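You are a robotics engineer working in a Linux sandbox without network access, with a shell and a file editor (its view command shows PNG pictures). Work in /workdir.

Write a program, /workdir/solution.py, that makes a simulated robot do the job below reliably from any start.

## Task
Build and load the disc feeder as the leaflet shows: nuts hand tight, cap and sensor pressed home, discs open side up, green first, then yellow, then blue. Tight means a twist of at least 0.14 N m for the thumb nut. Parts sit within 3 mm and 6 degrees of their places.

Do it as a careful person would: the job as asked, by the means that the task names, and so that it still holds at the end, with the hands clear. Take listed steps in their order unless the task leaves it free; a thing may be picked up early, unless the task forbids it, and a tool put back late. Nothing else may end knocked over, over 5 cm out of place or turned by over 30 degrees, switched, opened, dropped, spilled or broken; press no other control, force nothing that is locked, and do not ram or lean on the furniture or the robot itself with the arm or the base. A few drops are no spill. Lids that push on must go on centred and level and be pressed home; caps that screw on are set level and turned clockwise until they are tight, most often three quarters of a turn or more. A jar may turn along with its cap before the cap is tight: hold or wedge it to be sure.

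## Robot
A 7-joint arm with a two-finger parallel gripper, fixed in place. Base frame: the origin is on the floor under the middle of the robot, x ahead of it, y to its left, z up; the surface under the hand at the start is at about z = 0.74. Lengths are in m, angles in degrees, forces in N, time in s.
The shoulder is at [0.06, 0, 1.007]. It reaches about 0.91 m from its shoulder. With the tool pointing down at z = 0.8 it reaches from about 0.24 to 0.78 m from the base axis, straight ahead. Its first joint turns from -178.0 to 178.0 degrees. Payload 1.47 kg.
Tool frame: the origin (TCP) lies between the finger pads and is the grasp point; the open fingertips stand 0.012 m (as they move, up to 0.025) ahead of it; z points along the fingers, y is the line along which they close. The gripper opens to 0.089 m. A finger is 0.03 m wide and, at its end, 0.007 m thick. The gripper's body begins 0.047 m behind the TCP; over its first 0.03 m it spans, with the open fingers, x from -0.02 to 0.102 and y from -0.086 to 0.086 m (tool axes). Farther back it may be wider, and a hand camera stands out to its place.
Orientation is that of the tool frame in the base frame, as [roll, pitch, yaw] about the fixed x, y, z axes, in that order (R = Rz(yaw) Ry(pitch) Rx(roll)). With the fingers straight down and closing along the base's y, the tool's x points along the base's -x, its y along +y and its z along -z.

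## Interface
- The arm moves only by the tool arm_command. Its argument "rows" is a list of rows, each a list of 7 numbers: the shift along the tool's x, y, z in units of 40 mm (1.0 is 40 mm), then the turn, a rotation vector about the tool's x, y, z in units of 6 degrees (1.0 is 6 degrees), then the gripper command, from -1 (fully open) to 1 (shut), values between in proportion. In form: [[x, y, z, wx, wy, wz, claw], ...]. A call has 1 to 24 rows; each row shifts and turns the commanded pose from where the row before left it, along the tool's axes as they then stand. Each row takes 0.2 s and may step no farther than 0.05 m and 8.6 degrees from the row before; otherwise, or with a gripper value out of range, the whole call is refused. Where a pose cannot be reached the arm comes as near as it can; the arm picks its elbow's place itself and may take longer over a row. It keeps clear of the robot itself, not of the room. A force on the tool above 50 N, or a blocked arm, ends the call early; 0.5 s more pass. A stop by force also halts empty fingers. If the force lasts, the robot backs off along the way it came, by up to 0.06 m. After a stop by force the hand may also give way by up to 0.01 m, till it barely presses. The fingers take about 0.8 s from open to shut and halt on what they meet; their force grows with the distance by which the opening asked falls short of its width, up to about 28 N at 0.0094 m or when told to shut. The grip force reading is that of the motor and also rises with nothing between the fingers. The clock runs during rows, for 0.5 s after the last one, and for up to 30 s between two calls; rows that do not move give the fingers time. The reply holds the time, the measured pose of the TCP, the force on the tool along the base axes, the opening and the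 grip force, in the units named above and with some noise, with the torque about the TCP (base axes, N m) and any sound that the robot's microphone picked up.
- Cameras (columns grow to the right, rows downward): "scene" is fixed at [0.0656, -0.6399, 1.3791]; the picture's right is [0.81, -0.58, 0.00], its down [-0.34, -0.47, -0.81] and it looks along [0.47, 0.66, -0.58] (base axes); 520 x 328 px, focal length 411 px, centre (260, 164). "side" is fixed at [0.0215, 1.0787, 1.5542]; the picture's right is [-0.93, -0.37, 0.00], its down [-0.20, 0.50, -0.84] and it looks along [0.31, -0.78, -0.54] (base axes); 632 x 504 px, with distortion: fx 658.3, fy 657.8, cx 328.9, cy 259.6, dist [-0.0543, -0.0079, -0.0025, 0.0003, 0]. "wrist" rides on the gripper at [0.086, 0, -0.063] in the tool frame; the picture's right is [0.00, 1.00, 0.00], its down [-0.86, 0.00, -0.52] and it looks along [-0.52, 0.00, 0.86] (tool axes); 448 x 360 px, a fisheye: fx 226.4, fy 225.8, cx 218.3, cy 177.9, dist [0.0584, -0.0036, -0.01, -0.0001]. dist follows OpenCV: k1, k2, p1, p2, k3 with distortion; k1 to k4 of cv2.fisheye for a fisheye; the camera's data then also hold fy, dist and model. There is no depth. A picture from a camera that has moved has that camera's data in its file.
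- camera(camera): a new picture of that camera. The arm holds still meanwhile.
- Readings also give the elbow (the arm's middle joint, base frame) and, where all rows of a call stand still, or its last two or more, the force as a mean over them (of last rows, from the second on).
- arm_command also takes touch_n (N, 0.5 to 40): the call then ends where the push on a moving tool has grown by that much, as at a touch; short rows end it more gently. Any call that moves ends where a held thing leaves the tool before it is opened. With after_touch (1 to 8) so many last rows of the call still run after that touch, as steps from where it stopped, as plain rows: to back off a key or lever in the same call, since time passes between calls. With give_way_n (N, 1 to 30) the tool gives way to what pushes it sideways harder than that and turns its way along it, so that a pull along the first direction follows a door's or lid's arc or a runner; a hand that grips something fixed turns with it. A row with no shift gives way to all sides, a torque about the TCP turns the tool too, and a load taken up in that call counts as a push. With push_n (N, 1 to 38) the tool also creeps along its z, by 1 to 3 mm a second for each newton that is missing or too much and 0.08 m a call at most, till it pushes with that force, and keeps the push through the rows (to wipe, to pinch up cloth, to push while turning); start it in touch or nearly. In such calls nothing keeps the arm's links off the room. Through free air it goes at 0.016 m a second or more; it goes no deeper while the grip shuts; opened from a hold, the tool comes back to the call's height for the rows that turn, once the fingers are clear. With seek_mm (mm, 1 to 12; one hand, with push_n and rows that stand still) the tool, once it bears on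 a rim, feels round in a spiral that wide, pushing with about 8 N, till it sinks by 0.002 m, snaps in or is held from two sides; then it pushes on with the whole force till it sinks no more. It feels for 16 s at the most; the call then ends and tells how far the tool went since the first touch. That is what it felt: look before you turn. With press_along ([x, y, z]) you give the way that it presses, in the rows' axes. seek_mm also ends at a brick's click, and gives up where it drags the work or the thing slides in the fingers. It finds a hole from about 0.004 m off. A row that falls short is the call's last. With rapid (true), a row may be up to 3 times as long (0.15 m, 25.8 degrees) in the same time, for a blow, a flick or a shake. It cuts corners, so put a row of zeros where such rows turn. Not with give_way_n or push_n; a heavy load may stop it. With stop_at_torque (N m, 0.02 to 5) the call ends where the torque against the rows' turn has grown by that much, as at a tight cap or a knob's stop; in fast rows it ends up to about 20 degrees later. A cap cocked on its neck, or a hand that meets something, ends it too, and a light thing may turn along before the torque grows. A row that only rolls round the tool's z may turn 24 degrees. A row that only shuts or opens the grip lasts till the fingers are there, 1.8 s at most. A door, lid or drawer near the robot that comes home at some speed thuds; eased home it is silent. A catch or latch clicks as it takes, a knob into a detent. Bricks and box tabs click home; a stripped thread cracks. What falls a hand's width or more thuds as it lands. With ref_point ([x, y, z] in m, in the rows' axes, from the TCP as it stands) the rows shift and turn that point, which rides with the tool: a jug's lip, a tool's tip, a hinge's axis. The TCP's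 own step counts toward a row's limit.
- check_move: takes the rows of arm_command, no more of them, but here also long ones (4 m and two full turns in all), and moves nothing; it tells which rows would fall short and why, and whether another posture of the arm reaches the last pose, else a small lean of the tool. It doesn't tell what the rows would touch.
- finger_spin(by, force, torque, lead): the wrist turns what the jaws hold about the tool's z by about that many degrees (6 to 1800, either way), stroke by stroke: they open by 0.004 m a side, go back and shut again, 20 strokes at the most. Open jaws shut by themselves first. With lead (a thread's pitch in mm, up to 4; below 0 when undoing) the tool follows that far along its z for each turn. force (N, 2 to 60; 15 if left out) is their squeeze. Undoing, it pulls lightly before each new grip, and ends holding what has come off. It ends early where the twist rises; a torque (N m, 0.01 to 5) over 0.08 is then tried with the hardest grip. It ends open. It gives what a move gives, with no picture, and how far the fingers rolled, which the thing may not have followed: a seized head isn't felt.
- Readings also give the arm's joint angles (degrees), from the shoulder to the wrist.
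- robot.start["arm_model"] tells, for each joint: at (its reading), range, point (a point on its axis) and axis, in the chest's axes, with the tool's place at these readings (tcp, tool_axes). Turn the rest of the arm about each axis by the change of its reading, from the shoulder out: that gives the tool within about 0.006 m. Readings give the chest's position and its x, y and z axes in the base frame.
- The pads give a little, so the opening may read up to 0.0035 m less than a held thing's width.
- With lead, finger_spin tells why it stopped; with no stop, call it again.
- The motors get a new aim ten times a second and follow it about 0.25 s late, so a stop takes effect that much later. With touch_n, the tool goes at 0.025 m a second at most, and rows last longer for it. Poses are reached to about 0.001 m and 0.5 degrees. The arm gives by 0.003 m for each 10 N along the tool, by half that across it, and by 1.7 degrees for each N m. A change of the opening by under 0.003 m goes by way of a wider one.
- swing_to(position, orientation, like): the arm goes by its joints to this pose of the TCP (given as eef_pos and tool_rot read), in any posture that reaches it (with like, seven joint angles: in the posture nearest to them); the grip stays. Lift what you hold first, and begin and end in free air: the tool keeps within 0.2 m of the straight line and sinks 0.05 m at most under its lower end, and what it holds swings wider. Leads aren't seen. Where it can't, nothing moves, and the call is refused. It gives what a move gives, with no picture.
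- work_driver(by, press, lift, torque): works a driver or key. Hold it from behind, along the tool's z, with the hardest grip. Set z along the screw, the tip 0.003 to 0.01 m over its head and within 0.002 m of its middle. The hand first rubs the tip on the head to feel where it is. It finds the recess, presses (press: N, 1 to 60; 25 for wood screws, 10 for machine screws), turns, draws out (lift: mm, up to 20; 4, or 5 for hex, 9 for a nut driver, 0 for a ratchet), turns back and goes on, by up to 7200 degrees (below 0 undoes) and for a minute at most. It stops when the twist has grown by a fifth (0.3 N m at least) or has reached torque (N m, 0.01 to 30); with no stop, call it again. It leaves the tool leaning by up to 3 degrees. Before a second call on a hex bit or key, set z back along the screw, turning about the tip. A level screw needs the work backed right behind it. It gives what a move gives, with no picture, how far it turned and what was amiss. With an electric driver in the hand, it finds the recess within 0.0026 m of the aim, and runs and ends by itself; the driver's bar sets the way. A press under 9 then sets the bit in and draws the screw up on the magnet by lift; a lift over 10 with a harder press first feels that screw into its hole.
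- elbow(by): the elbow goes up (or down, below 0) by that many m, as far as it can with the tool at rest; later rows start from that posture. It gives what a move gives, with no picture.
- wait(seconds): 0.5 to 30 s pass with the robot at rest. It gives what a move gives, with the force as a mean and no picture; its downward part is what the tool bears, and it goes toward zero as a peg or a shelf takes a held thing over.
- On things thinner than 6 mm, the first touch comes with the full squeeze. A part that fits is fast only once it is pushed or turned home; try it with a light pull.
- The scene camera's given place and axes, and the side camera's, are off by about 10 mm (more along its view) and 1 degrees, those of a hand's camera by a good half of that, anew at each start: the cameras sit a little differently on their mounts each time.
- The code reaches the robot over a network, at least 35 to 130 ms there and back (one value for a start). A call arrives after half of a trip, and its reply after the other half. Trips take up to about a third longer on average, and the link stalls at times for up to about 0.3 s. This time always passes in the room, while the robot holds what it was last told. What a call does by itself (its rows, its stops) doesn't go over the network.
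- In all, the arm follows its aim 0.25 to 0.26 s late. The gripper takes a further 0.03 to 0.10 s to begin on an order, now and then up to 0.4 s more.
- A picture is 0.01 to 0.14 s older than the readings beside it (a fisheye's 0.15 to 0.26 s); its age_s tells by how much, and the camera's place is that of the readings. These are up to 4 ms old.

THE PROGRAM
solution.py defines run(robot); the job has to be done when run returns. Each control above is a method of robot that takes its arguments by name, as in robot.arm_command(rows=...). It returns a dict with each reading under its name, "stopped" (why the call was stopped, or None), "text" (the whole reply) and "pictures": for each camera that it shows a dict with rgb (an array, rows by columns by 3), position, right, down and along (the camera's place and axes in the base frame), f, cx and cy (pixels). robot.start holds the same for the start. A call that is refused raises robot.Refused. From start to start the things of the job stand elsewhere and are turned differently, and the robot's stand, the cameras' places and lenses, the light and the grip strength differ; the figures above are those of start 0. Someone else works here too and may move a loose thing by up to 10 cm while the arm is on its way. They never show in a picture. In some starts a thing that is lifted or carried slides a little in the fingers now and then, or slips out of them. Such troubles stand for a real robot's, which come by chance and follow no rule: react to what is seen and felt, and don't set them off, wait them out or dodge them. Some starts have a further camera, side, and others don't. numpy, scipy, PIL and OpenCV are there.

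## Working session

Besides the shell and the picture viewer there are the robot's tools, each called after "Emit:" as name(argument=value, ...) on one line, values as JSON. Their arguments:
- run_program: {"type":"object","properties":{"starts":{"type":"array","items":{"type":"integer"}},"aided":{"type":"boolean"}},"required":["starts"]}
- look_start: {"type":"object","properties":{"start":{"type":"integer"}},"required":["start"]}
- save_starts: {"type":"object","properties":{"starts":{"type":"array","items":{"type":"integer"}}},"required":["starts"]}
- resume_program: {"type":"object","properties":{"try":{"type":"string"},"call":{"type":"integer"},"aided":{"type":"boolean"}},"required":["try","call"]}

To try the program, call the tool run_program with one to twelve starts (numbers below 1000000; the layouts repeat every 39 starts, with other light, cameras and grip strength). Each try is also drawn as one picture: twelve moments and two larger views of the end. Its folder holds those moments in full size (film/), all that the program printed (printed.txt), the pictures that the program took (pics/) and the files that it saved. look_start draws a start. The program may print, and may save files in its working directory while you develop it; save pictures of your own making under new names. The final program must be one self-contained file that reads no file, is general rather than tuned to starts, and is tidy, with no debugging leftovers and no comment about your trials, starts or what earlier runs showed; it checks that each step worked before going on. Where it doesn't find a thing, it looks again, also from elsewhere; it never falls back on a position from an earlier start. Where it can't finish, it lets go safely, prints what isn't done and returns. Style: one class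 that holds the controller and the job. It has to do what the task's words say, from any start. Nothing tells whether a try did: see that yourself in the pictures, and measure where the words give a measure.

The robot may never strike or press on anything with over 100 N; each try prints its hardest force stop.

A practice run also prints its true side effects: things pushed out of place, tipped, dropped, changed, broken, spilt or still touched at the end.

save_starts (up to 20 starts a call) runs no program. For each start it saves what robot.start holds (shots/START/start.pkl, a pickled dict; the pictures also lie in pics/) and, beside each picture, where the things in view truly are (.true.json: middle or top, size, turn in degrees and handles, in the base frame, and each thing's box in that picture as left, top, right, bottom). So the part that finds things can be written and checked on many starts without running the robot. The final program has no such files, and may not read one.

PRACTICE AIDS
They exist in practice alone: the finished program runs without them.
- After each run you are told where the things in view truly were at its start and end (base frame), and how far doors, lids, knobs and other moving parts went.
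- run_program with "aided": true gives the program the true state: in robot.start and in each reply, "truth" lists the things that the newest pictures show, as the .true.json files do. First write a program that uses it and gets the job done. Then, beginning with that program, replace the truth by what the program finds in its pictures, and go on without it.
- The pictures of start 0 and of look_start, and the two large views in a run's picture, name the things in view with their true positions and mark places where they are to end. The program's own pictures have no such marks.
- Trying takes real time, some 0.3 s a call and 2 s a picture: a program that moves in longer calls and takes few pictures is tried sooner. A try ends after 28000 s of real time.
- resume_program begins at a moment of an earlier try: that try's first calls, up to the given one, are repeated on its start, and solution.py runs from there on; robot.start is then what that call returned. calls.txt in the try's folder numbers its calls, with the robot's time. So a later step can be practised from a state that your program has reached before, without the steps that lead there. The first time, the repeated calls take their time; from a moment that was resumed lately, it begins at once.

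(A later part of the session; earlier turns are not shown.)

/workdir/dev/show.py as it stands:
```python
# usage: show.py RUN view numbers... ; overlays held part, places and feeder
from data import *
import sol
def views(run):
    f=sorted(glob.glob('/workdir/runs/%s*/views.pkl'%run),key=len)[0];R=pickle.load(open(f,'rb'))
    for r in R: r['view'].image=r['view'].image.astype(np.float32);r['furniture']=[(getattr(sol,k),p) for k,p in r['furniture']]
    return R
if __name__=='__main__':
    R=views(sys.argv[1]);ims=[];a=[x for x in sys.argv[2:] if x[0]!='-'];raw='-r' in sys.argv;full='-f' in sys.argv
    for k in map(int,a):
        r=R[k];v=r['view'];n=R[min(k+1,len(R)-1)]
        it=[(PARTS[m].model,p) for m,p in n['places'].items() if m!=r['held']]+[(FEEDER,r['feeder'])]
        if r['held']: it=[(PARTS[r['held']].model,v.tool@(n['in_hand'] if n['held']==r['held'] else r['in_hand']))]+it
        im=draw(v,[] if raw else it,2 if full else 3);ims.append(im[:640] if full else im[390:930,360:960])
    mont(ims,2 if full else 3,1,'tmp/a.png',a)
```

Emit:
run_program(starts=[282,330,332,334,335,337,338,340,342,345,347,349])

```text
start 282: the program ran to its end; ended at 1199 s after 600 calls; force stops 0; side effects: none; picture: runs/041_start282/film.png
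truly, at the start (base frame, m): pusher block middle [0.18, 0.648, 0.763], turned -50.0 degrees; air cylinder middle [0.251, 0.617, 0.761], turned 40.0 degrees; magazine bridge middle [0.609, 0.219, 0.752], turned -153.0 degrees; magazine tube middle [0.777, 0.487, 0.78], turned 20.0 degrees; test disc middle [0.27, 0.426, 0.752], turned 119.0 degrees; test disc middle [0.215, 0.781, 0.756], turned -92.0 degrees; test disc middle [0.111, 0.457, 0.752], turned -16.0 degrees; light sensor middle [0.685, 0.118, 0.757], turned -92.0 degrees; thumb nut middle [0.542, 0.119, 0.75], turned -103.0 degrees; thumb nut middle [0.339, 0.364, 0.746], turned -111.0 degrees; pivot cap middle [0.056, 0.54, 0.748], turned -125.0 degrees; kitting tray middle [0.607, 0.221, 0.746], turned -45.0 degrees
truly, at the end (base frame, m): pusher block middle [0.429, 0.453, 0.773], turned -45.0 degrees; air cylinder middle [0.376, 0.506, 0.787], turned -45.0 degrees; magazine bridge middle [0.47, 0.411, 0.789], turned -45.0 degrees; magazine tube middle [0.47, 0.411, 0.827], turned 35.0 degrees; test disc middle [0.471, 0.411, 0.766], turned -173.0 degrees; test disc middle [0.469, 0.411, 0.79], turned -49.0 degrees; test disc middle [0.468, 0.41, 0.814], turned 32.0 degrees; light sensor middle [0.551, 0.395, 0.771], turned -45.0 degrees; thumb nut middle [0.436, 0.376, 0.803], turned -117.0 degrees; thumb nut middle [0.505, 0.445, 0.803], turned -138.0 degrees; pivot cap middle [0.335, 0.546, 0.796], turned 99.0 degrees; kitting tray middle [0.607, 0.221, 0.746], turned -45.0 degrees; leaflet middle [0.538, 0.719, 0.873], turned -42.0 degrees; kitting tray middle [0.199, 0.651, 0.746], turned -41.0 degrees
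Trying again: the second nut is not where it was.
The feeder is built and loaded.

start 330: the program ran to its end; ended at 1123 s after 544 calls; force stops 0; side effects: none; picture: runs/041_start330/film.png
truly, at the start (base frame, m): pusher block middle [0.187, 0.378, 0.759], turned 122.0 degrees; air cylinder middle [0.103, 0.632, 0.761], turned 132.0 degrees; magazine bridge middle [0.535, 0.28, 0.752], turned -42.0 degrees; magazine tube middle [0.533, 0.445, 0.78], turned -144.0 degrees; test disc middle [0.328, 0.797, 0.752], turned -87.0 degrees; test disc middle [0.053, 0.586, 0.756], turned -81.0 degrees; test disc middle [0.403, 0.587, 0.752], turned 28.0 degrees; light sensor middle [0.507, 0.142, 0.761], turned 60.0 degrees; thumb nut middle [0.317, 0.345, 0.746], turned -110.0 degrees; thumb nut middle [0.317, 0.227, 0.746], turned -34.0 degrees; pivot cap middle [0.22, 0.716, 0.751], turned -48.0 degrees; kitting tray middle [0.124, 0.641, 0.746], turned -48.0 degrees; linen tray middle [-0.062, 0.794, 0.755], turned -45.0 degrees
truly, at the end (base frame, m): pusher block middle [0.358, 0.453, 0.773], turned -45.0 degrees; air cylinder middle [0.304, 0.507, 0.787], turned -45.0 degrees; magazine bridge middle [0.4, 0.411, 0.789], turned -45.0 degrees; magazine tube middle [0.399, 0.411, 0.827], turned -114.0 degrees; test disc middle [0.401, 0.41, 0.766], turned -27.0 degrees; test disc middle [0.399, 0.412, 0.79], turned -35.0 degrees; test disc middle [0.399, 0.411, 0.814], turned 54.0 degrees; light sensor middle [0.48, 0.395, 0.771], turned -45.0 degrees; thumb nut middle [0.365, 0.376, 0.803], turned -98.0 degrees; thumb nut middle [0.434, 0.445, 0.803], turned -53.0 degrees; pivot cap middle [0.264, 0.546, 0.794], turned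 28.0 degrees; kitting tray middle [0.536, 0.217, 0.746], turned -45.0 degrees; leaflet middle [0.605, 0.597, 0.873], turned -44.0 degrees; kitting tray middle [0.124, 0.641, 0.746], turned -48.0 degrees
The feeder is built and loaded.

start 332: the program ran to its end; ended at 971 s after 492 calls; force stops 0; side effects: none; picture: runs/041_start332/film.png
truly, at the start (base frame, m): pusher block middle [0.148, 0.442, 0.763], turned -167.0 degrees; air cylinder middle [0.281, 0.542, 0.761], turned 26.0 degrees; magazine bridge middle [0.603, 0.142, 0.752], turned -47.0 degrees; magazine tube middle [0.694, 0.097, 0.784], turned 130.0 degrees; test disc middle [0.29, 0.271, 0.752], turned -127.0 degrees; test disc middle [0.194, 0.564, 0.756], turned 168.0 degrees; test disc middle [0.355, 0.64, 0.752], turned -3.0 degrees; light sensor middle [0.407, 0.163, 0.757], turned -29.0 degrees; thumb nut middle [0.236, 0.307, 0.746], turned 46.0 degrees; thumb nut middle [0.477, 0.413, 0.746], turned 135.0 degrees; pivot cap middle [0.415, 0.483, 0.748], turned 104.0 degrees; kitting tray middle [0.598, 0.078, 0.746], turned -50.0 degrees
truly, at the end (base frame, m): pusher block middle [0.428, 0.311, 0.773], turned -44.0 degrees; air cylinder middle [0.375, 0.364, 0.787], turned -45.0 degrees; magazine bridge middle [0.471, 0.27, 0.789], turned -45.0 degrees; magazine tube middle [0.471, 0.27, 0.827], turned 146.0 degrees; test disc middle [0.471, 0.27, 0.766], turned 140.0 degrees; test disc middle [0.471, 0.271, 0.79], turned 50.0 degrees; test disc middle [0.471, 0.269, 0.814], turned -140.0 degrees; light sensor middle [0.551, 0.254, 0.771], turned -45.0 degrees; thumb nut middle [0.436, 0.235, 0.803], turned -4.0 degrees; thumb nut middle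 [0.505, 0.304, 0.803], turned 115.0 degrees; pivot cap middle [0.335, 0.404, 0.794], turned -31.0 degrees; kitting tray middle [0.598, 0.078, 0.746], turned -50.0 degrees; kitting tray middle [0.211, 0.494, 0.746], turned -45.0 degrees; leaflet middle [0.633, 0.537, 0.873], turned -35.0 degrees
The feeder is built and loaded.

start 334: the program ran to its end; ended at 943 s after 489 calls; force stops 0; side effects: none; picture: runs/041_start334/film.png
truly, at the start (base frame, m): pusher block middle [0.18, 0.295, 0.759], turned -50.0 degrees; air cylinder middle [0.27, 0.449, 0.761], turned -49.0 degrees; magazine bridge middle [0.432, 0.096, 0.748], turned 10.0 degrees; magazine tube middle [0.754, 0.089, 0.784], turned -130.0 degrees; test disc middle [0.275, 0.258, 0.752], turned -29.0 degrees; test disc middle [0.099, 0.394, 0.752], turned -140.0 degrees; test disc middle [0.539, 0.345, 0.752], turned -107.0 degrees; light sensor middle [0.517, -0.039, 0.757], turned -171.0 degrees; thumb nut middle [0.803, 0.035, 0.746], turned -5.0 degrees; thumb nut middle [0.731, 0.022, 0.75], turned -91.0 degrees; pivot cap middle [0.285, 0.191, 0.748], turned -118.0 degrees; kitting tray middle [0.676, 0.06, 0.746], turned -42.0 degrees
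truly, at the end (base frame, m): pusher block middle [0.464, 0.276, 0.773], turned -45.0 degrees; air cylinder middle [0.411, 0.329, 0.787], turned -45.0 degrees; magazine bridge middle [0.506, 0.234, 0.789], turned -45.0 degrees; magazine tube middle [0.506, 0.234, 0.827], turned -100.0 degrees; test disc middle [0.506, 0.235, 0.766], turned -125.0 degrees; test disc middle [0.506, 0.235, 0.79], turned 78.0 degrees; test disc middle [0.507, 0.233, 0.814], turned 176.0 degrees; light sensor middle [0.586, 0.218, 0.771], turned -45.0 degrees; thumb nut middle [0.54, 0.269, 0.803], turned 36.0 degrees; thumb nut middle [0.471, 0.199, 0.803], turned -110.0 degrees; pivot cap middle [0.371, 0.369, 0.794], turned -29.0 degrees; kitting tray middle [0.676, 0.06, 0.746], turned -42.0 degrees; kitting tray middle [0.269, 0.49, 0.746], turned -51.0 degrees; leaflet middle [0.645, 0.531, 0.873], turned -51.0 degrees
The feeder is built and loaded.

start 335: the program ran to its end; ended at 1138 s after 559 calls; force stops 0; side effects: none; picture: runs/041_start335/film.png
truly, at the start (base frame, m): pusher block middle [0.122, 0.633, 0.763], turned -45.0 degrees; air cylinder middle [0.198, 0.648, 0.761], turned -52.0 degrees; magazine bridge middle [0.599, 0.282, 0.752], turned -68.0 degrees; magazine tube middle [0.53, 0.536, 0.78], turned -73.0 degrees; test disc middle [0.458, 0.619, 0.752], turned 50.0 degrees; test disc middle [0.295, 0.69, 0.756], turned -58.0 degrees; test disc middle [0.252, 0.398, 0.752], turned 172.0 degrees; light sensor middle [0.411, 0.187, 0.757], turned -81.0 degrees; thumb nut middle [0.395, 0.273, 0.746], turned 169.0 degrees; thumb nut middle [0.431, 0.236, 0.746], turned 125.0 degrees; pivot cap middle [0.327, 0.401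, 0.748], turned -156.0 degrees
truly, at the end (base frame, m): pusher block middle [0.429, 0.453, 0.773], turned -45.0 degrees; air cylinder middle [0.375, 0.507, 0.787], turned -45.0 degrees; magazine bridge middle [0.47, 0.411, 0.789], turned -45.0 degrees; magazine tube middle [0.47, 0.411, 0.827], turned -74.0 degrees; test disc middle [0.471, 0.408, 0.766], turned 134.0 degrees; test disc middle [0.469, 0.41, 0.79], turned 3.0 degrees; test disc middle [0.469, 0.412, 0.814], turned -113.0 degrees; light sensor middle [0.551, 0.395, 0.771], turned -45.0 degrees; thumb nut middle [0.505, 0.445, 0.803], turned 152.0 degrees; thumb nut middle [0.436, 0.376, 0.803], turned -178.0 degrees; pivot cap middle [0.335, 0.546, 0.794], turned -82.0 degrees; kitting tray middle [0.613, 0.232, 0.746], turned -45.0 degrees; leaflet middle [0.663, 0.667, 0.873], turned -35.0 degrees; kitting tray middle [0.218, 0.664, 0.746], turned -49.0 degrees
The feeder is built and loaded.

start 337: the program ran to its end; ended at 1237 s after 676 calls; force stops 0; side effects: none; picture: runs/041_start337/film.png
truly, at the start (base frame, m): pusher block middle [0.463, 0.08, 0.759], turned -146.0 degrees; air cylinder middle [0.276, 0.304, 0.761], turned -157.0 degrees; magazine bridge middle [0.765, 0.011, 0.752], turned -41.0 degrees; magazine tube middle [0.757, 0.213, 0.78], turned 151.0 degrees; test disc middle [0.507, 0.011, 0.752], turned -28.0 degrees; test disc middle [0.491, 0.581, 0.752], turned 59.0 degrees; test disc middle [0.559, 0.385, 0.752], turned 55.0 degrees; light sensor middle [0.679, 0.228, 0.757], turned 14.0 degrees; thumb nut middle [0.676, -0.205, 0.746], turned 149.0 degrees; thumb nut middle [0.376, 0.059, 0.746], turned -145.0 degrees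; pivot cap middle [0.537, 0.527, 0.748], turned 30.0 degrees; kitting tray middle [0.345, 0.352, 0.746], turned -45.0 degrees
truly, at the end (base frame, m): pusher block middle [0.571, 0.17, 0.773], turned -45.0 degrees; air cylinder middle [0.517, 0.223, 0.787], turned -45.0 degrees; magazine bridge middle [0.612, 0.128, 0.789], turned -45.0 degrees; magazine tube middle [0.612, 0.128, 0.827], turned 151.0 degrees; test disc middle [0.613, 0.126, 0.766], turned -75.0 degrees; test disc middle [0.612, 0.127, 0.79], turned -47.0 degrees; test disc middle [0.612, 0.128, 0.814], turned 12.0 degrees; light sensor middle [0.692, 0.112, 0.771], turned -45.0 degrees; thumb nut middle [0.577, 0.093, 0.803], turned 116.0 degrees; thumb nut middle [0.646, 0.163, 0.803], turned -164.0 degrees; pivot cap middle [0.477, 0.263, 0.794], turned 121.0 degrees; kitting tray middle [0.766, -0.052, 0.746], turned -44.0 degrees; kitting tray middle [0.345, 0.352, 0.746], turned -45.0 degrees; leaflet middle [0.767, 0.415, 0.873], turned -43.0 degrees
The feeder is built and loaded.

start 338: the program ran to its end; ended at 1104 s after 488 calls; force stops 0; side effects: none; picture: runs/041_start338/film.png
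truly, at the start (base frame, m): pusher block middle [0.349, 0.24, 0.763], turned -179.0 degrees; air cylinder middle [0.414, 0.106, 0.761], turned 44.0 degrees; magazine bridge middle [0.332, -0.218, 0.748], turned 7.0 degrees; magazine tube middle [0.55, -0.381, 0.784], turned -150.0 degrees; test disc middle [0.682, 0.261, 0.752], turned -34.0 degrees; test disc middle [0.603, -0.082, 0.752], turned -88.0 degrees; test disc middle [0.591, -0.191, 0.752], turned -38.0 degrees; light sensor middle [0.514, -0.455, 0.761], turned 84.0 degrees; thumb nut middle [0.287, -0.394, 0.746], turned 132.0 degrees; thumb nut middle [0.577, -0.28, 0.746], turned -167.0 degrees; pivot cap middle [0.27, 0.259, 0.748], turned -10.0 degrees; kitting tray middle [0.448, -0.42, 0.746], turned -90.0 degrees; leaflet middle [0.771, -0.103, 0.873], turned -97.0 degrees; kitting tray middle [0.441, 0.161, 0.746], turned -93.0 degrees
truly, at the end (base frame, m): pusher block middle [0.473, -0.133, 0.773], turned -90.0 degrees; air cylinder middle [0.474, -0.058, 0.787], turned -90.0 degrees; magazine bridge middle [0.473, -0.192, 0.789], turned 90.0 degrees; magazine tube middle [0.473, -0.192, 0.827], turned -135.0 degrees; test disc middle [0.472, -0.192, 0.79], turned -132.0 degrees; test disc middle [0.472, -0.193, 0.814], turned -80.0 degrees; light sensor middle [0.519, -0.26, 0.771], turned -90.0 degrees; thumb nut middle [0.424, -0.192, 0.803], turned 86.0 degrees; thumb nut middle [0.522, -0.192, 0.803], turned -152.0 degrees; pivot cap middle [0.473, -0.001, 0.794], turned -143.0 degrees; kitting tray middle [0.448, -0.42, 0.746], turned -90.0 degrees; leaflet middle [0.771, -0.103, 0.873], turned -97.0 degrees; kitting tray middle [0.441, 0.161, 0.746], turned -93.0 degrees
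The feeder is built and loaded.

start 340: the program ran to its end; ended at 1468 s after 718 calls; force stops 0; side effects: none; picture: runs/041_start340/film.png
truly, at the start (base frame, m): pusher block middle [0.13, 0.619, 0.763], turned 27.0 degrees; air cylinder middle [0.08, 0.483, 0.761], turned -130.0 degrees; magazine bridge middle [0.312, 0.229, 0.748], turned -125.0 degrees; magazine tube middle [0.714, 0.281, 0.78], turned 120.0 degrees; test disc middle [0.375, 0.541, 0.752], turned 44.0 degrees; test disc middle [0.246, 0.699, 0.752], turned 15.0 degrees; test disc middle [0.182, 0.337, 0.752], turned 156.0 degrees; light sensor middle [0.61, 0.055, 0.757], turned 23.0 degrees; thumb nut middle [0.454, 0.014, 0.746], turned 175.0 degrees; thumb nut middle [0.553, 0.374, 0.746], turned 91.0 degrees; pivot cap middle [0.406, 0.5, 0.748], turned 44.0 degrees; kitting tray middle [0.543, 0.161, 0.746], turned -45.0 degrees
truly, at the end (base frame, m): pusher block middle [0.358, 0.382, 0.773], turned -45.0 degrees; air cylinder middle [0.304, 0.436, 0.787], turned -45.0 degrees; magazine bridge middle [0.4, 0.34, 0.789], turned -45.0 degrees; magazine tube middle [0.4, 0.341, 0.827], turned 135.0 degrees; test disc middle [0.4, 0.341, 0.766], turned 124.0 degrees; test disc middle [0.401, 0.34, 0.79], turned 77.0 degrees; test disc middle [0.399, 0.341, 0.814], turned -103.0 degrees; light sensor middle [0.48, 0.325, 0.771], turned -45.0 degrees; thumb nut middle [0.365, 0.305, 0.803], turned 158.0 degrees; thumb nut middle [0.434, 0.375, 0.803], turned 88.0 degrees; pivot cap middle [0.264, 0.475, 0.794], turned -90.0 degrees; kitting tray middle [0.543, 0.161, 0.746], turned -45.0 degrees; leaflet middle [0.574, 0.587, 0.873], turned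 -35.0 degrees; kitting tray middle [0.115, 0.556, 0.746], turned -46.0 degrees
Trying again: the cylinder is not where it was.
Trying again: the held thing left the tool; the commanded pose is now the measured one.
Trying again: the held thing left the tool; the commanded pose is now the measured one.
Trying again: the held thing left the tool; the commanded pose is now the measured one.
The feeder is built and loaded.

start 342: the program ran to its end; ended at 1292 s after 682 calls; force stops 0; side effects: none; picture: runs/041_start342/film.png
truly, at the start (base frame, m): pusher block middle [0.331, 0.256, 0.763], turned -90.0 degrees; air cylinder middle [0.396, 0.214, 0.761], turned -97.0 degrees; magazine bridge middle [0.467, -0.37, 0.752], turned 82.0 degrees; magazine tube middle [0.326, -0.155, 0.78], turned 41.0 degrees; test disc middle [0.597, -0.056, 0.752], turned 170.0 degrees; test disc middle [0.604, 0.051, 0.752], turned 142.0 degrees; test disc middle [0.467, 0.132, 0.756], turned 117.0 degrees; light sensor middle [0.612, -0.23, 0.757], turned 168.0 degrees; thumb nut middle [0.259, -0.142, 0.746], turned 115.0 degrees; thumb nut middle [0.589, -0.174, 0.746], turned 118.0 degrees; pivot cap middle [0.523, 0.287, 0.751], turned 46.0 degrees; kitting tray middle [0.421, 0.21, 0.746], turned -94.0 degrees
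truly, at the end (base frame, m): pusher block middle [0.473, -0.083, 0.773], turned -90.0 degrees; air cylinder middle [0.473, -0.008, 0.787], turned -90.0 degrees; magazine bridge middle [0.473, -0.142, 0.789], turned 90.0 degrees; magazine tube middle [0.473, -0.142, 0.827], turned 56.0 degrees; test disc middle [0.473, -0.142, 0.766], turned 83.0 degrees; test disc middle [0.472, -0.142, 0.79], turned 101.0 degrees; test disc middle [0.473, -0.141, 0.814], turned 11.0 degrees; light sensor middle [0.519, -0.21, 0.771], turned -90.0 degrees; thumb nut middle [0.522, -0.142, 0.803], turned 50.0 degrees; thumb nut middle [0.424, -0.142, 0.803], turned 102.0 degrees; pivot cap middle [0.473, 0.049, 0.794], turned -104.0 degrees; kitting tray middle [0.448, -0.37, 0.746], turned -90.0 degrees; kitting tray middle [0.422, 0.21, 0.746], turned -94.0 degrees; leaflet middle [0.793, -0.061, 0.873], turned -76.0 degrees
Trying again: the first nut is not where it was.
Trying again: the fingers met something on the way to the second nut.
Trying again: the fingers met something on the way to the second nut.
The feeder is built and loaded.

start 345: the program ran to its end; ended at 1193 s after 555 calls; force stops 0; side effects: none; picture: runs/041_start345/film.png
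truly, at the start (base frame, m): pusher block middle [0.247, 0.578, 0.763], turned -142.0 degrees; air cylinder middle [0.37, 0.282, 0.757], turned -52.0 degrees; magazine bridge middle [0.758, 0.204, 0.752], turned -43.0 degrees; magazine tube middle [0.806, 0.106, 0.784], turned 42.0 degrees; test disc middle [0.456, 0.283, 0.752], turned -120.0 degrees; test disc middle [0.262, 0.456, 0.756], turned -4.0 degrees; test disc middle [0.344, 0.485, 0.756], turned -55.0 degrees; light sensor middle [0.689, 0.345, 0.757], turned -44.0 degrees; thumb nut middle [0.535, 0.126, 0.746], turned -96.0 degrees; thumb nut middle [0.488, 0.192, 0.746], turned -98.0 degrees; pivot cap middle [0.29, 0.347, 0.748], turned 150.0 degrees
truly, at the end (base frame, m): pusher block middle [0.535, 0.347, 0.773], turned -45.0 degrees; air cylinder middle [0.481, 0.4, 0.787], turned -45.0 degrees; magazine bridge middle [0.577, 0.305, 0.789], turned -45.0 degrees; magazine tube middle [0.577, 0.305, 0.827], turned 57.0 degrees; test disc middle [0.576, 0.304, 0.766], turned 138.0 degrees; test disc middle [0.578, 0.304, 0.79], turned -107.0 degrees; test disc middle [0.576, 0.304, 0.814], turned -162.0 degrees; light sensor middle [0.657, 0.289, 0.771], turned -45.0 degrees; thumb nut middle [0.542, 0.27, 0.803], turned -98.0 degrees; thumb nut middle [0.611, 0.339, 0.803], turned -116.0 degrees; pivot cap middle [0.441, 0.44, 0.794], turned 26.0 degrees; kitting tray middle [0.757, 0.14, 0.746], turned -46.0 degrees; leaflet middle [0.739, 0.56, 0.873], turned -48.0 degrees; kitting tray middle [0.309, 0.542, 0.746], turned -43.0 degrees
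Trying again: the held thing left the tool; the commanded pose is now the measured one.
The feeder is built and loaded.

start 347: the program ran to its end; ended at 1090 s after 593 calls; force stops 0; side effects: none; picture: runs/041_start347/film.png
truly, at the start (base frame, m): pusher block middle [0.176, 0.602, 0.763], turned 30.0 degrees; air cylinder middle [0.343, 0.283, 0.757], turned -5.0 degrees; magazine bridge middle [0.623, 0.224, 0.752], turned -42.0 degrees; magazine tube middle [0.576, 0.096, 0.784], turned -124.0 degrees; test disc middle [0.46, 0.708, 0.752], turned 24.0 degrees; test disc middle [0.243, 0.334, 0.752], turned 87.0 degrees; test disc middle [0.225, 0.545, 0.756], turned 19.0 degrees; light sensor middle [0.458, 0.211, 0.757], turned 123.0 degrees; thumb nut middle [0.514, 0.23, 0.746], turned 142.0 degrees; thumb nut middle [0.381, 0.173, 0.746], turned 155.0 degrees; pivot cap middle [0.313, 0.203, 0.748], turned 52.0 degrees; kitting tray middle [0.623, 0.161, 0.746], turned -45.0 degrees; leaflet middle [0.677, 0.482, 0.873], turned -42.0 degrees
truly, at the end (base frame, m): pusher block middle [0.429, 0.382, 0.773], turned -45.0 degrees; air cylinder middle [0.375, 0.436, 0.787], turned -45.0 degrees; magazine bridge middle [0.47, 0.341, 0.789], turned -45.0 degrees; magazine tube middle [0.47, 0.341, 0.827], turned -93.0 degrees; test disc middle [0.47, 0.34, 0.766], turned -66.0 degrees; test disc middle [0.47, 0.341, 0.79], turned -11.0 degrees; test disc middle [0.469, 0.341, 0.814], turned -99.0 degrees; light sensor middle [0.551, 0.325, 0.771], turned -45.0 degrees; thumb nut middle [0.505, 0.375, 0.803], turned -145.0 degrees; thumb nut middle [0.436, 0.305, 0.803], turned 155.0 degrees; pivot cap middle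 [0.335, 0.475, 0.794], turned 142.0 degrees; kitting tray middle [0.623, 0.161, 0.746], turned -45.0 degrees; leaflet middle [0.677, 0.482, 0.873], turned -42.0 degrees; kitting tray middle [0.212, 0.553, 0.746], turned -45.0 degrees
The feeder is built and loaded.

start 349: the program ran to its end; ended at 1190 s after 604 calls; force stops 0; side effects: none; picture: runs/041_start349/film.png
truly, at the start (base frame, m): pusher block middle [0.541, 0.361, 0.759], turned -108.0 degrees; air cylinder middle [0.38, 0.13, 0.757], turned -122.0 degrees; magazine bridge middle [0.689, -0.054, 0.752], turned 136.0 degrees; magazine tube middle [0.767, 0.146, 0.78], turned 118.0 degrees; test disc middle [0.716, 0.208, 0.752], turned 126.0 degrees; test disc middle [0.405, 0.457, 0.756], turned -48.0 degrees; test disc middle [0.66, 0.261, 0.752], turned -114.0 degrees; light sensor middle [0.784, -0.06, 0.761], turned 0.0 degrees; thumb nut middle [0.5, 0.008, 0.746], turned 26.0 degrees; thumb nut middle [0.892, 0.052, 0.746], turned 24.0 degrees; pivot cap middle [0.534, 0.541, 0.748], turned 57.0 degrees
truly, at the end (base frame, m): pusher block middle [0.57, 0.169, 0.773], turned -45.0 degrees; air cylinder middle [0.517, 0.223, 0.787], turned -45.0 degrees; magazine bridge middle [0.612, 0.128, 0.789], turned 135.0 degrees; magazine tube middle [0.612, 0.127, 0.827], turned 118.0 degrees; test disc middle [0.611, 0.129, 0.766], turned 107.0 degrees; test disc middle [0.612, 0.129, 0.79], turned -150.0 degrees; test disc middle [0.612, 0.128, 0.814], turned -174.0 degrees; light sensor middle [0.692, 0.112, 0.771], turned -45.0 degrees; thumb nut middle [0.577, 0.093, 0.803], turned 18.0 degrees; thumb nut middle [0.646, 0.163, 0.803], turned 13.0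 degrees; pivot cap middle [0.477, 0.263, 0.794], turned -32.0 degrees; kitting tray middle [0.755, -0.051, 0.746], turned -45.0 degrees; leaflet middle [0.799, 0.354, 0.873], turned -50.0 degrees; kitting tray middle [0.349, 0.386, 0.746], turned -43.0 degrees
The feeder is built and loaded.
```

```bash
cd /workdir; ls runs/041_start335 runs/041_start335/film | head -40; ls runs/041_start335/pics | tail -8; grep -n "STRAY" solution.py; tail -42 runs/041_start335/calls.txt | tr '\n' ';'
```

```text
runs/041_start335:
calls.txt
film
film.png
pics
printed.txt
solution.py

runs/041_start335/film:
00_0s.png
01_22s.png
02_69s.png
03_122s.png
04_154s.png
05_197s.png
06_272s.png
07_337s.png
08_515s.png
09_718s.png
10_1011s.png
11_1138s.png
583_wrist.json
583_wrist.png
593_wrist.json
593_wrist.png
597_wrist.json
597_wrist.png
606_wrist.json
606_wrist.png
972:STRAY = 2.1  # The lowest disc is put right if it is seen to lie this far off its place.
1716:        if distance(self.places[name], goal) < STRAY:
1723:                if self.is_loaded(name) and distance(self.places[name], goal) < 0.8 * STRAY:
518 1082.6 s swing_to;519 1083.5 s swing_to;520 1084.6 s wait;521 1084.7 s camera;522 1089.2 s swing_to;523 1090.3 s swing_to;524 1091.3 s swing_to;525 1092.4 s wait;526 1092.5 s camera;527 1098.4 s arm_command;528 1099.7 s swing_to;529 1100.6 s swing_to;530 1101.7 s wait;531 1101.8 s camera;532 1104.3 s swing_to;533 1105.8 s arm_command;534 1107.3 s arm_command;535 1108.4 s wait;536 1108.5 s camera;537 1109.9 s arm_command;538 1111.4 s swing_to;539 1112.6 s swing_to;540 1113.8 s swing_to;541 1115.0 s swing_to;542 1116.0 s swing_to;543 1117.3 s swing_to;544 1118.1 s swing_to;545 1119.2 s wait;546 1119.3 s camera;547 1121.0 s swing_to;548 1122.1 s wait;549 1122.2 s camera;550 1124.0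 s arm_command;551 1125.7 s arm_command;552 1126.9 s arm_command;553 1128.1 s arm_command;554 1130.1 s swing_to;555 1131.8 s swing_to;556 1132.7 s swing_to;557 1133.8 s wait;558 1133.9 s camera;559 1137.5 s arm_command;
```

View /workdir/runs/041_start338/film.png

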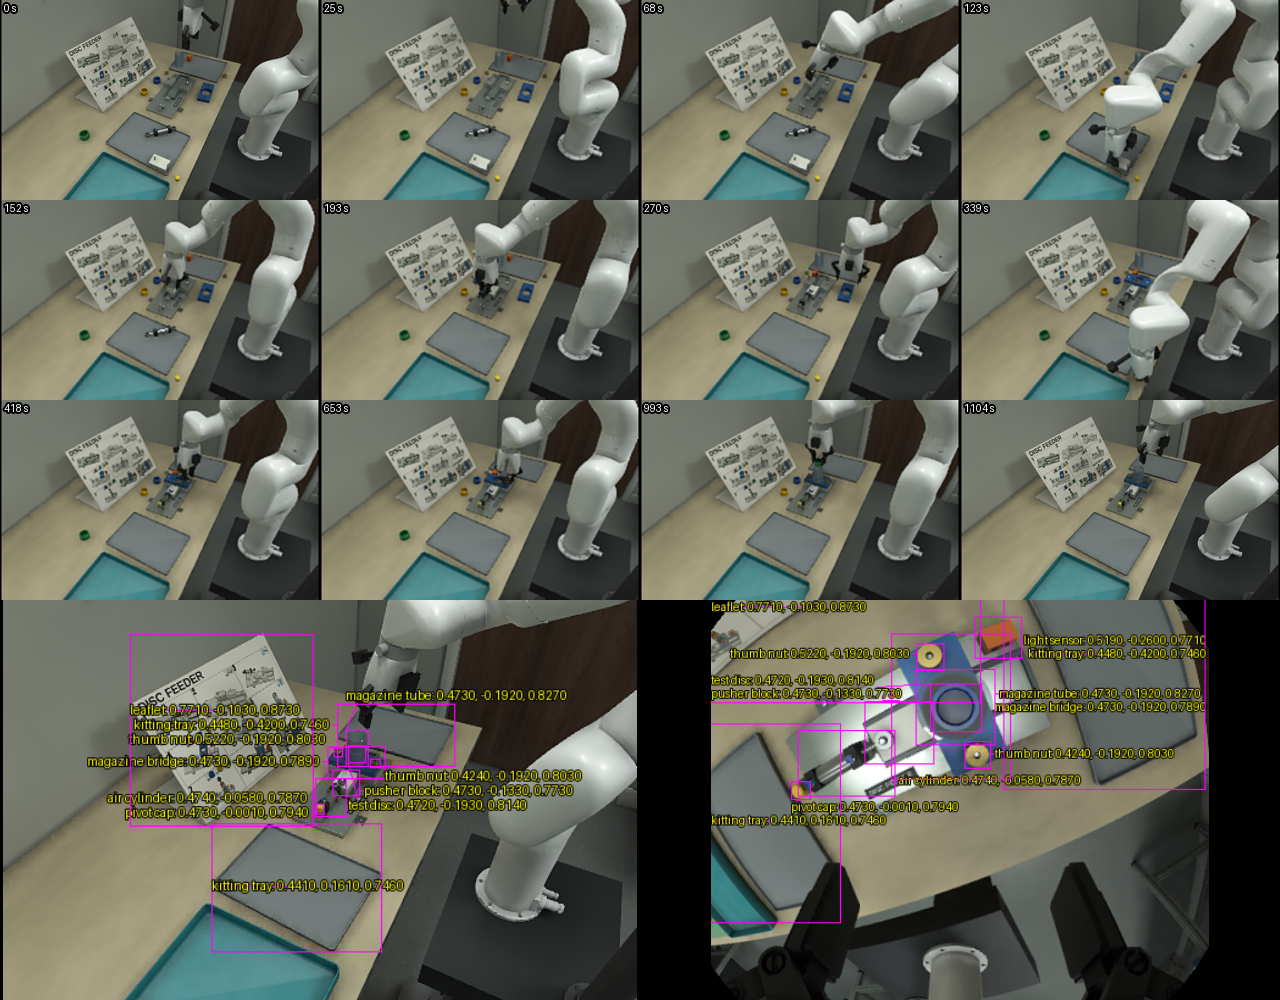

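View /workdir/runs/041_start335/film.png

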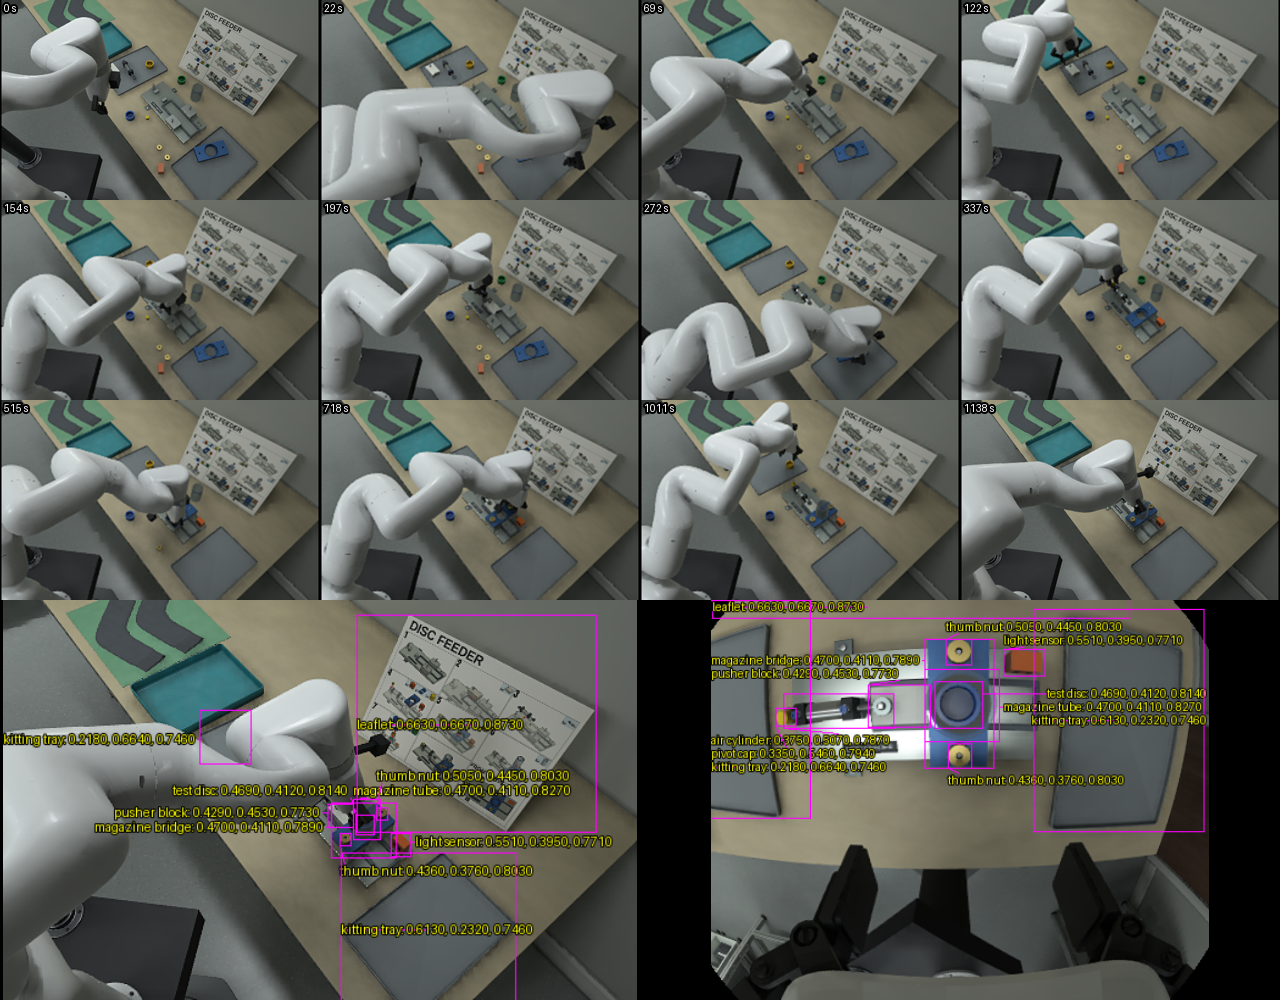

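```bash
cd /workdir; cat dev/replay.py; awk '$1>=425' runs/041_start335/calls.txt | awk '{printf "%s:%s:%s ", $1,$2,$4}'; echo; ls runs/041_start335/pics | grep png | tail -22 | tr '\n' ' '; cat runs/041_start335/pics/606_wrist.json
```

```text
from show import *
import sol
def state(R,k):
    r=R[k];A=Assembler(SimpleNamespace(start=dict(eef_pos=[.45,0,1.0],tool_rot=[180,0,0],finger_gap=.0888)))
    T=r['view'].tool;A.reading=dict(eef_pos=T[:3,3]/1e3,tool_rot=Rotation.from_matrix(T[:3,:3]).as_euler('xyz',degrees=True),finger_gap=r['view'].gap/1e3);A.aim=T
    A.feeder=r['feeder'];A.bench_colour=r['bench'];A.places=dict(r['places']);A.held,A.in_hand,A.width=r['held'],r['in_hand'],r['width']
    A.leaflet=[f for f in r['furniture'] if f[0] is LEAFLET];A.furniture=[f for f in r['furniture'] if f[0] is not LEAFLET]
    A.left=list(PARTS)[list(PARTS).index(r['name'] or 'pusher'):]
    A.note=lambda *w: print('  #',*w)
    return A
425:954.1:wait 426:954.2:camera 427:956.4:swing_to 428:957.9:arm_command 429:959.3:arm_command 430:960.4:wait 431:960.5:camera 432:961.8:arm_command 433:963.3:swing_to 434:964.4:swing_to 435:965.5:swing_to 436:966.8:swing_to 437:968.2:swing_to 438:969.3:swing_to 439:970.1:swing_to 440:971.2:wait 441:971.3:camera 442:973.0:swing_to 443:974.1:wait 444:974.2:camera 445:976.0:arm_command 446:977.6:arm_command 447:978.8:arm_command 448:980.0:arm_command 449:982.0:swing_to 450:983.7:swing_to 451:984.6:swing_to 452:985.7:wait 453:985.8:camera 454:994.2:swing_to 455:995.2:swing_to 456:996.1:swing_to 457:997.1:swing_to 458:998.1:swing_to 459:999.5:swing_to 460:1000.4:swing_to 461:1001.5:wait 462:1001.6:camera 463:1010.6:arm_command 464:1011.9:swing_to 465:1013.0:swing_to 466:1014.0:wait 467:1014.1:camera 468:1016.3:swing_to 469:1018.2:arm_command 470:1019.6:arm_command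 471:1020.8:wait 472:1020.9:camera 473:1022.3:arm_command 474:1024.0:swing_to 475:1025.2:swing_to 476:1026.4:swing_to 477:1027.2:swing_to 478:1028.3:wait 479:1028.4:camera 480:1031.0:arm_command 481:1032.2:arm_command 482:1033.5:arm_command 483:1038.3:swing_to 484:1039.5:swing_to 485:1040.5:swing_to 486:1041.9:arm_command 487:1043.0:wait 488:1043.1:camera 489:1048.7:arm_command 490:1049.8:swing_to 491:1050.9:swing_to 492:1052.0:wait 493:1052.1:camera 494:1054.3:swing_to 495:1055.8:arm_command 496:1057.2:arm_command 497:1058.3:wait 498:1058.5:camera 499:1059.7:arm_command 500:1061.2:swing_to 501:1062.2:swing_to 502:1063.2:swing_to 503:1064.4:swing_to 504:1065.7:swing_to 505:1066.9:swing_to 506:1068.0:swing_to 507:1068.8:swing_to 508:1069.9:wait 509:1070.0:camera 510:1071.8:swing_to 511:1072.9:wait 512:1073.0:camera 513:1074.9:arm_command 514:1076.5:arm_command 515:1077.7:arm_command 516:1078.9:arm_command 517:1080.9:swing_to 518:1082.6:swing_to 519:1083.5:swing_to 520:1084.6:wait 521:1084.7:camera 522:1089.2:swing_to 523:1090.3:swing_to 524:1091.3:swing_to 525:1092.4:wait 526:1092.5:camera 527:1098.4:arm_command 528:1099.7:swing_to 529:1100.6:swing_to 530:1101.7:wait 531:1101.8:camera 532:1104.3:swing_to 533:1105.8:arm_command 534:1107.3:arm_command 535:1108.4:wait 536:1108.5:camera 537:1109.9:arm_command 538:1111.4:swing_to 539:1112.6:swing_to 540:1113.8:swing_to 541:1115.0:swing_to 542:1116.0:swing_to 543:1117.3:swing_to 544:1118.1:swing_to 545:1119.2:wait 546:1119.3:camera 547:1121.0:swing_to 548:1122.1:wait 549:1122.2:camera 550:1124.0:arm_command 551:1125.7:arm_command 552:1126.9:arm_command 553:1128.1:arm_command 554:1130.1:swing_to 555:1131.8:swing_to 556:1132.7:swing_to 557:1133.8:wait 558:1133.9:camera 559:1137.5:arm_command 
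```

```bash
cd /workdir; sed -n 320,333p solution.py; sed -n 410,457p solution.py; sed -n 686,757p solution.py; sed -n 1116,1141p solution.py
```

```text
SHIFTS = np.array([(0, 0, 0), (1, 1, 0), (1, -1, 0), (-1, 1, 0), (-1, -1, 0)])


def make_view(picture, tool, gap):
    """A picture with what is needed to project into it. A hand camera's pose follows from the tool's."""
    axes = Rotation.from_matrix(np.c_[picture['right'], picture['down'], picture['along']])
    return SimpleNamespace(
        image=cv2.GaussianBlur(np.asarray(picture['rgb'], np.float32), (0, 0), 0.5), tool=tool, gap=gap,
        pose=frame(1000 * np.array(picture['position']), axes.as_rotvec(degrees=True)),
        focal=np.array([picture['f'], picture.get('fy', picture['f'])]),
        centre=np.array([picture['cx'], picture['cy']]), dist=picture.get('dist', np.zeros(4)),
        fisheye=picture.get('model') == 'fisheye')


                           sharpness=np.minimum(contrast * (3 if model.clear else 1), 1))


def fit(model, start, views, slack, screens=(), reaches=(4, 2.5, 1.5, 1.5), pivot=None, mount_slack=None):
    """Moves a model from start until its edges lie on those in the views.

    slack tells how far it may be off along and about the axes of the pivot, or else its own. With
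    mount_slack the hand camera's place on the hand is fitted too, and the views are corrected.
    Returns the pose, the share of the visible edges that were found (support), and the length of the
    edges found less that of those missed (merit).
    """
    stiffness = np.diag(1 / np.r_[slack, np.full(6, 1e-4) if mount_slack is None else mount_slack] ** 2)
    cameras = [view.pose for view in views]
    pivot = start if pivot is None else pivot
    change, result = np.zeros(12), SimpleNamespace(pose=start, support=0.0, merit=0.0)
    for reach in reaches:
        rows = []
        for view in views:
            found = match_edges(view, model, result.pose, list(screens), reach)
            if found is None:
                continue
            pixels = project(view, found.points)[0]
            pull = np.stack([((project(view, found.points + 0.1 * axis)[0] - pixels) * found.normal).sum(1) * 10
                             for axis in np.eye(3)], axis=1)
            to_pivot = inverse(frame(result.pose[:3, 3] - start[:3, 3]) @ pivot) @ view.pose
            local = pull @ to_pivot[:3, :3].T
            slope = np.c_[local, np.radians(np.cross(apply(to_pivot, found.points), local)),
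                          -pull, -np.radians(np.cross(found.points, pull))]
            rows.append((slope, found.offset, found.weight, found.length, found.sharpness))
        if not rows:
            return SimpleNamespace(pose=start, support=0.0, merit=0.0)
        slope, offset, weight, length, sharp = map(np.concatenate, zip(*rows))
        step = np.zeros(12)
        for _ in range(8):
            miss = offset - slope @ step
            trust = weight * sharp ** 2 / (1 + (4 * miss / reach) ** 2)
            step = np.linalg.solve(slope.T @ (slope * trust[:, None]) + stiffness,
                                   slope.T @ (trust * offset) - stiffness @ change)
        change += step
        match = np.minimum(2 * sharp, 1) * np.exp(-(miss / 0.7) ** 2)
        result = SimpleNamespace(pose=pivot @ frame(change[:3], change[3:6]) @ inverse(pivot) @ start,
                                 support=np.average(match, weights=weight), merit=(match - 0.3) @ length / len(views))
        if mount_slack is not None:
            for view, camera in zip(views, cameras):
                view.pose = camera @ frame(change[6:9], change[9:])
    return result


QUARTER_TURNS = [frame(turn=turn) for turn in Rotation.create_group('O').as_rotvec(degrees=True) if turn.any()]


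def kind(model, core, paint, grips, goal, entry, fall=0, period=0, centre_x=0, least=0.2, reversible=False,
         snaps=False, pinches=None):
    """Describes a part.

    core is the half size of its main body and period the turn after which it fits again (0: round).
    goal is its place on the feeder, fall how far above that it is let go, and entry how far above that
    again it first meets the feeder. The grips (x, yaw, width, height of the fingertips) serve to fit it,
    the pinches (point, axis, width) to stand it upright. Its rests are the directions that may point up
    when it lies flat, and its twins the turns that leave it looking much the same. least is the lowest
    rating at which a sighting of it counts.
    """
    core, middle, axes = np.array(core, float), np.array([centre_x, 0, core[2]]), np.eye(3)
    flats, attitudes, turns = np.r_[axes, -axes], DIRECTIONS, QUARTER_TURNS
    if not period:
        axes = np.array([level(0, 0, 0, yaw)[:3, 0] for yaw in range(0, 180, 15)] + [(0, 0, 1)])
        attitudes = np.array([frame(turn=(0, lean, 0))[:3, 2] for lean in range(0, 91 if reversible else 181, 15)])
        flats = attitudes[::6]
        turns = [frame(turn=turn) for turn in [(180, 0, 0), *90 * axes[:-1:2], *-90 * axes[:-1:2]] if not reversible]
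    widths = 2 * np.linalg.norm(axes * core, axis=1)
    rests = np.r_[axes, -axes]
    heights = np.linalg.norm(rests * core, axis=1)
    footing = np.array([core[np.abs(up) < 0.01].min() if period or abs(up[2]) > 0.5 else core[2] for up in rests])
    if pinches is None:
        pinches = [(middle, axis, width) for axis, width in zip(axes, widths) if width < 70]
    twins = [about(middle, turn) for turn in turns
             if np.abs(np.linalg.norm(turn[:3, :3] * core, axis=1) - core).max() < 1.5]
    return SimpleNamespace(
        model=model, middle=middle, core=core, paint=paint, grips=grips, goal=level(*goal), entry=entry, fall=fall,
        period=period, flats=flats, attitudes=attitudes, least=least, reversible=reversible, snaps=snaps,
        rests=rests, heights=heights, pinches=pinches, twins=twins,
        tipping=np.degrees(np.arctan2(footing, heights)), steps=1 - (np.abs(rests) if reversible else rests)[:, 2],
        corners=np.r_[spread_over(model.edges[:, :3], 250), model.skin[:80]])


def nut(y):
    return kind(NUT, (11, 11, 6), ((-0.1, 0.04, -0.29), (0.8, 0.12, 0.16)), [(0, 0, 22, 2.5)], (STUD_X, y, 57), 8)


def disc(paint, layer):
    return kind(DISC, (20, 20, 12), paint, [(0, 0, 40, 11), (0, 0, 40, 14.5)], (STUD_X, 0, 14 + 24 * layer), 9,
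                fall=104 - 24 * layer)


PARTS = {
    'pusher': kind(PUSHER, (33, 21, 12), ((0.45, -0.06, 0.11), (0.25, 0.12, 0.12)),
                   [(0, 0, 42, 11), (0, 0, 42, 14.5), (15, 0, 42, 12), (-15, 0, 42, 12)],
                   (-1.9, 0, 14), 27, period=360, least=0.28),
    'cylinder': kind(CYLINDER, (35, 12, 12), ((-0.9, -0.11, 0.22), (0.55, 0.2, 0.25)), [(-7.2, 0, 21, 4)],
                     (POST_X + 56.5, 0, 30), 18, period=360, centre_x=-7.2, least=0.13,
                     pinches=[((-7.2, 0, 12), frame(turn=(roll, 0, 0))[:3, 1], 21) for roll in range(0, 180, 10)]),
    'sensor': kind(SENSOR, (16, 10, 17), ((-0.3, 0.52, -0.37), (0.7, 0.25, 0.38)), [(0, 90, 32, 14), (0, 0, 20, 14)],
                   (125.1, 46.17, 14), 8, period=360, snaps=True),
    'bridge': kind(BRIDGE, (29, 63, 8), ((-0.35, -0.42, 0.5), (0.6, 0.22, 0.22)), [(0, 90, 58, 3)],
                   (STUD_X, 0, 41), 24, period=180,
                   pinches=[((0, y, 8), (1, 0, 0), 58) for y in (-30, 0, 30)]
                   + [((0, y, 8), (0, 0, 1), 16) for y in (-45, 45)]
                   + [((0, y, 11), (0, 1, 0), 41) for y in (-42.6, 42.6)]),
    'cap': kind(CAP, (8, 8, 7.3), ((0.1, 0.02, -0.8), (0.6, 0.14, 0.38)), [(6, 0, 16, 3)],
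                (POST_X, 0, 46), 10, snaps=True),
    'first nut': nut(-STUD_Y),
    'second nut': nut(STUD_Y),
    'tube': kind(TUBE, (25, 25, 40), None, [(0, 0, 50, 48)], (STUD_X, 0, 47), 10, least=0.14, reversible=True),
    'green disc': disc(((-0.3, -0.6, -0.22), (0.6, 0.33, 0.27)), 0),
    'yellow disc': disc(((0.08, 0.09, -0.55), (0.6, 0.14, 0.33)), 1),
    'blue disc': disc(((-0.26, -0.35, 0.58), (0.6, 0.25, 0.25)), 2),
}
PAPER = ((0.1, -0.03, 0.13), (0.6, 0.12, 0.13))


    def look(self):
        self.reading = self.robot.wait(seconds=0.5)
        view = make_view(self.robot.camera(camera='wrist')['pictures']['wrist'], self.tool, self.gap)
        view.pose = view.tool @ self.mount
        return view

    def hover(self, tool, lowest):
        """Opens the empty hand and takes it as near to a pose as reach and room allow, elbow up."""
        tool = about(SHOULDER, level(0, 0, 0, min(room_to_mast(tool) - 2, 0))) @ tool
        outward = level(0, 0, 0, azimuth(tool[:3, 3]))[:3, 0]
        for shift, lift in sorted(product(range(-450, 300, 15), range(0, 240, 20)), key=lambda way: np.hypot(*way)):
            pose = frame(outward * shift + (0, 0, lift)) @ tool
            if in_reach(pose, 5) and clearance(hull(pose, self.gap, OPEN), self.things(), 13) > 12:
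                if solve(pose, posture(pose))[1] < 0.5:
                    self.travel(pose, lowest)
                    return self.set_fingers(OPEN) if self.opening < OPEN else None
        raise LookupError('there is no room for the hand')

    def look_from(self, eye, tilt, twist=0, back=0):
        """A view from a point or from so far behind it, or else from where the hand gets to."""
        try:
            self.hover(hand(eye, azimuth(eye) + twist, tilt) @ frame(-apply(MOUNT, (0, 0, back))), 150)
        except LookupError as mishap:
            self.recover(mishap)
        return self.look()
```

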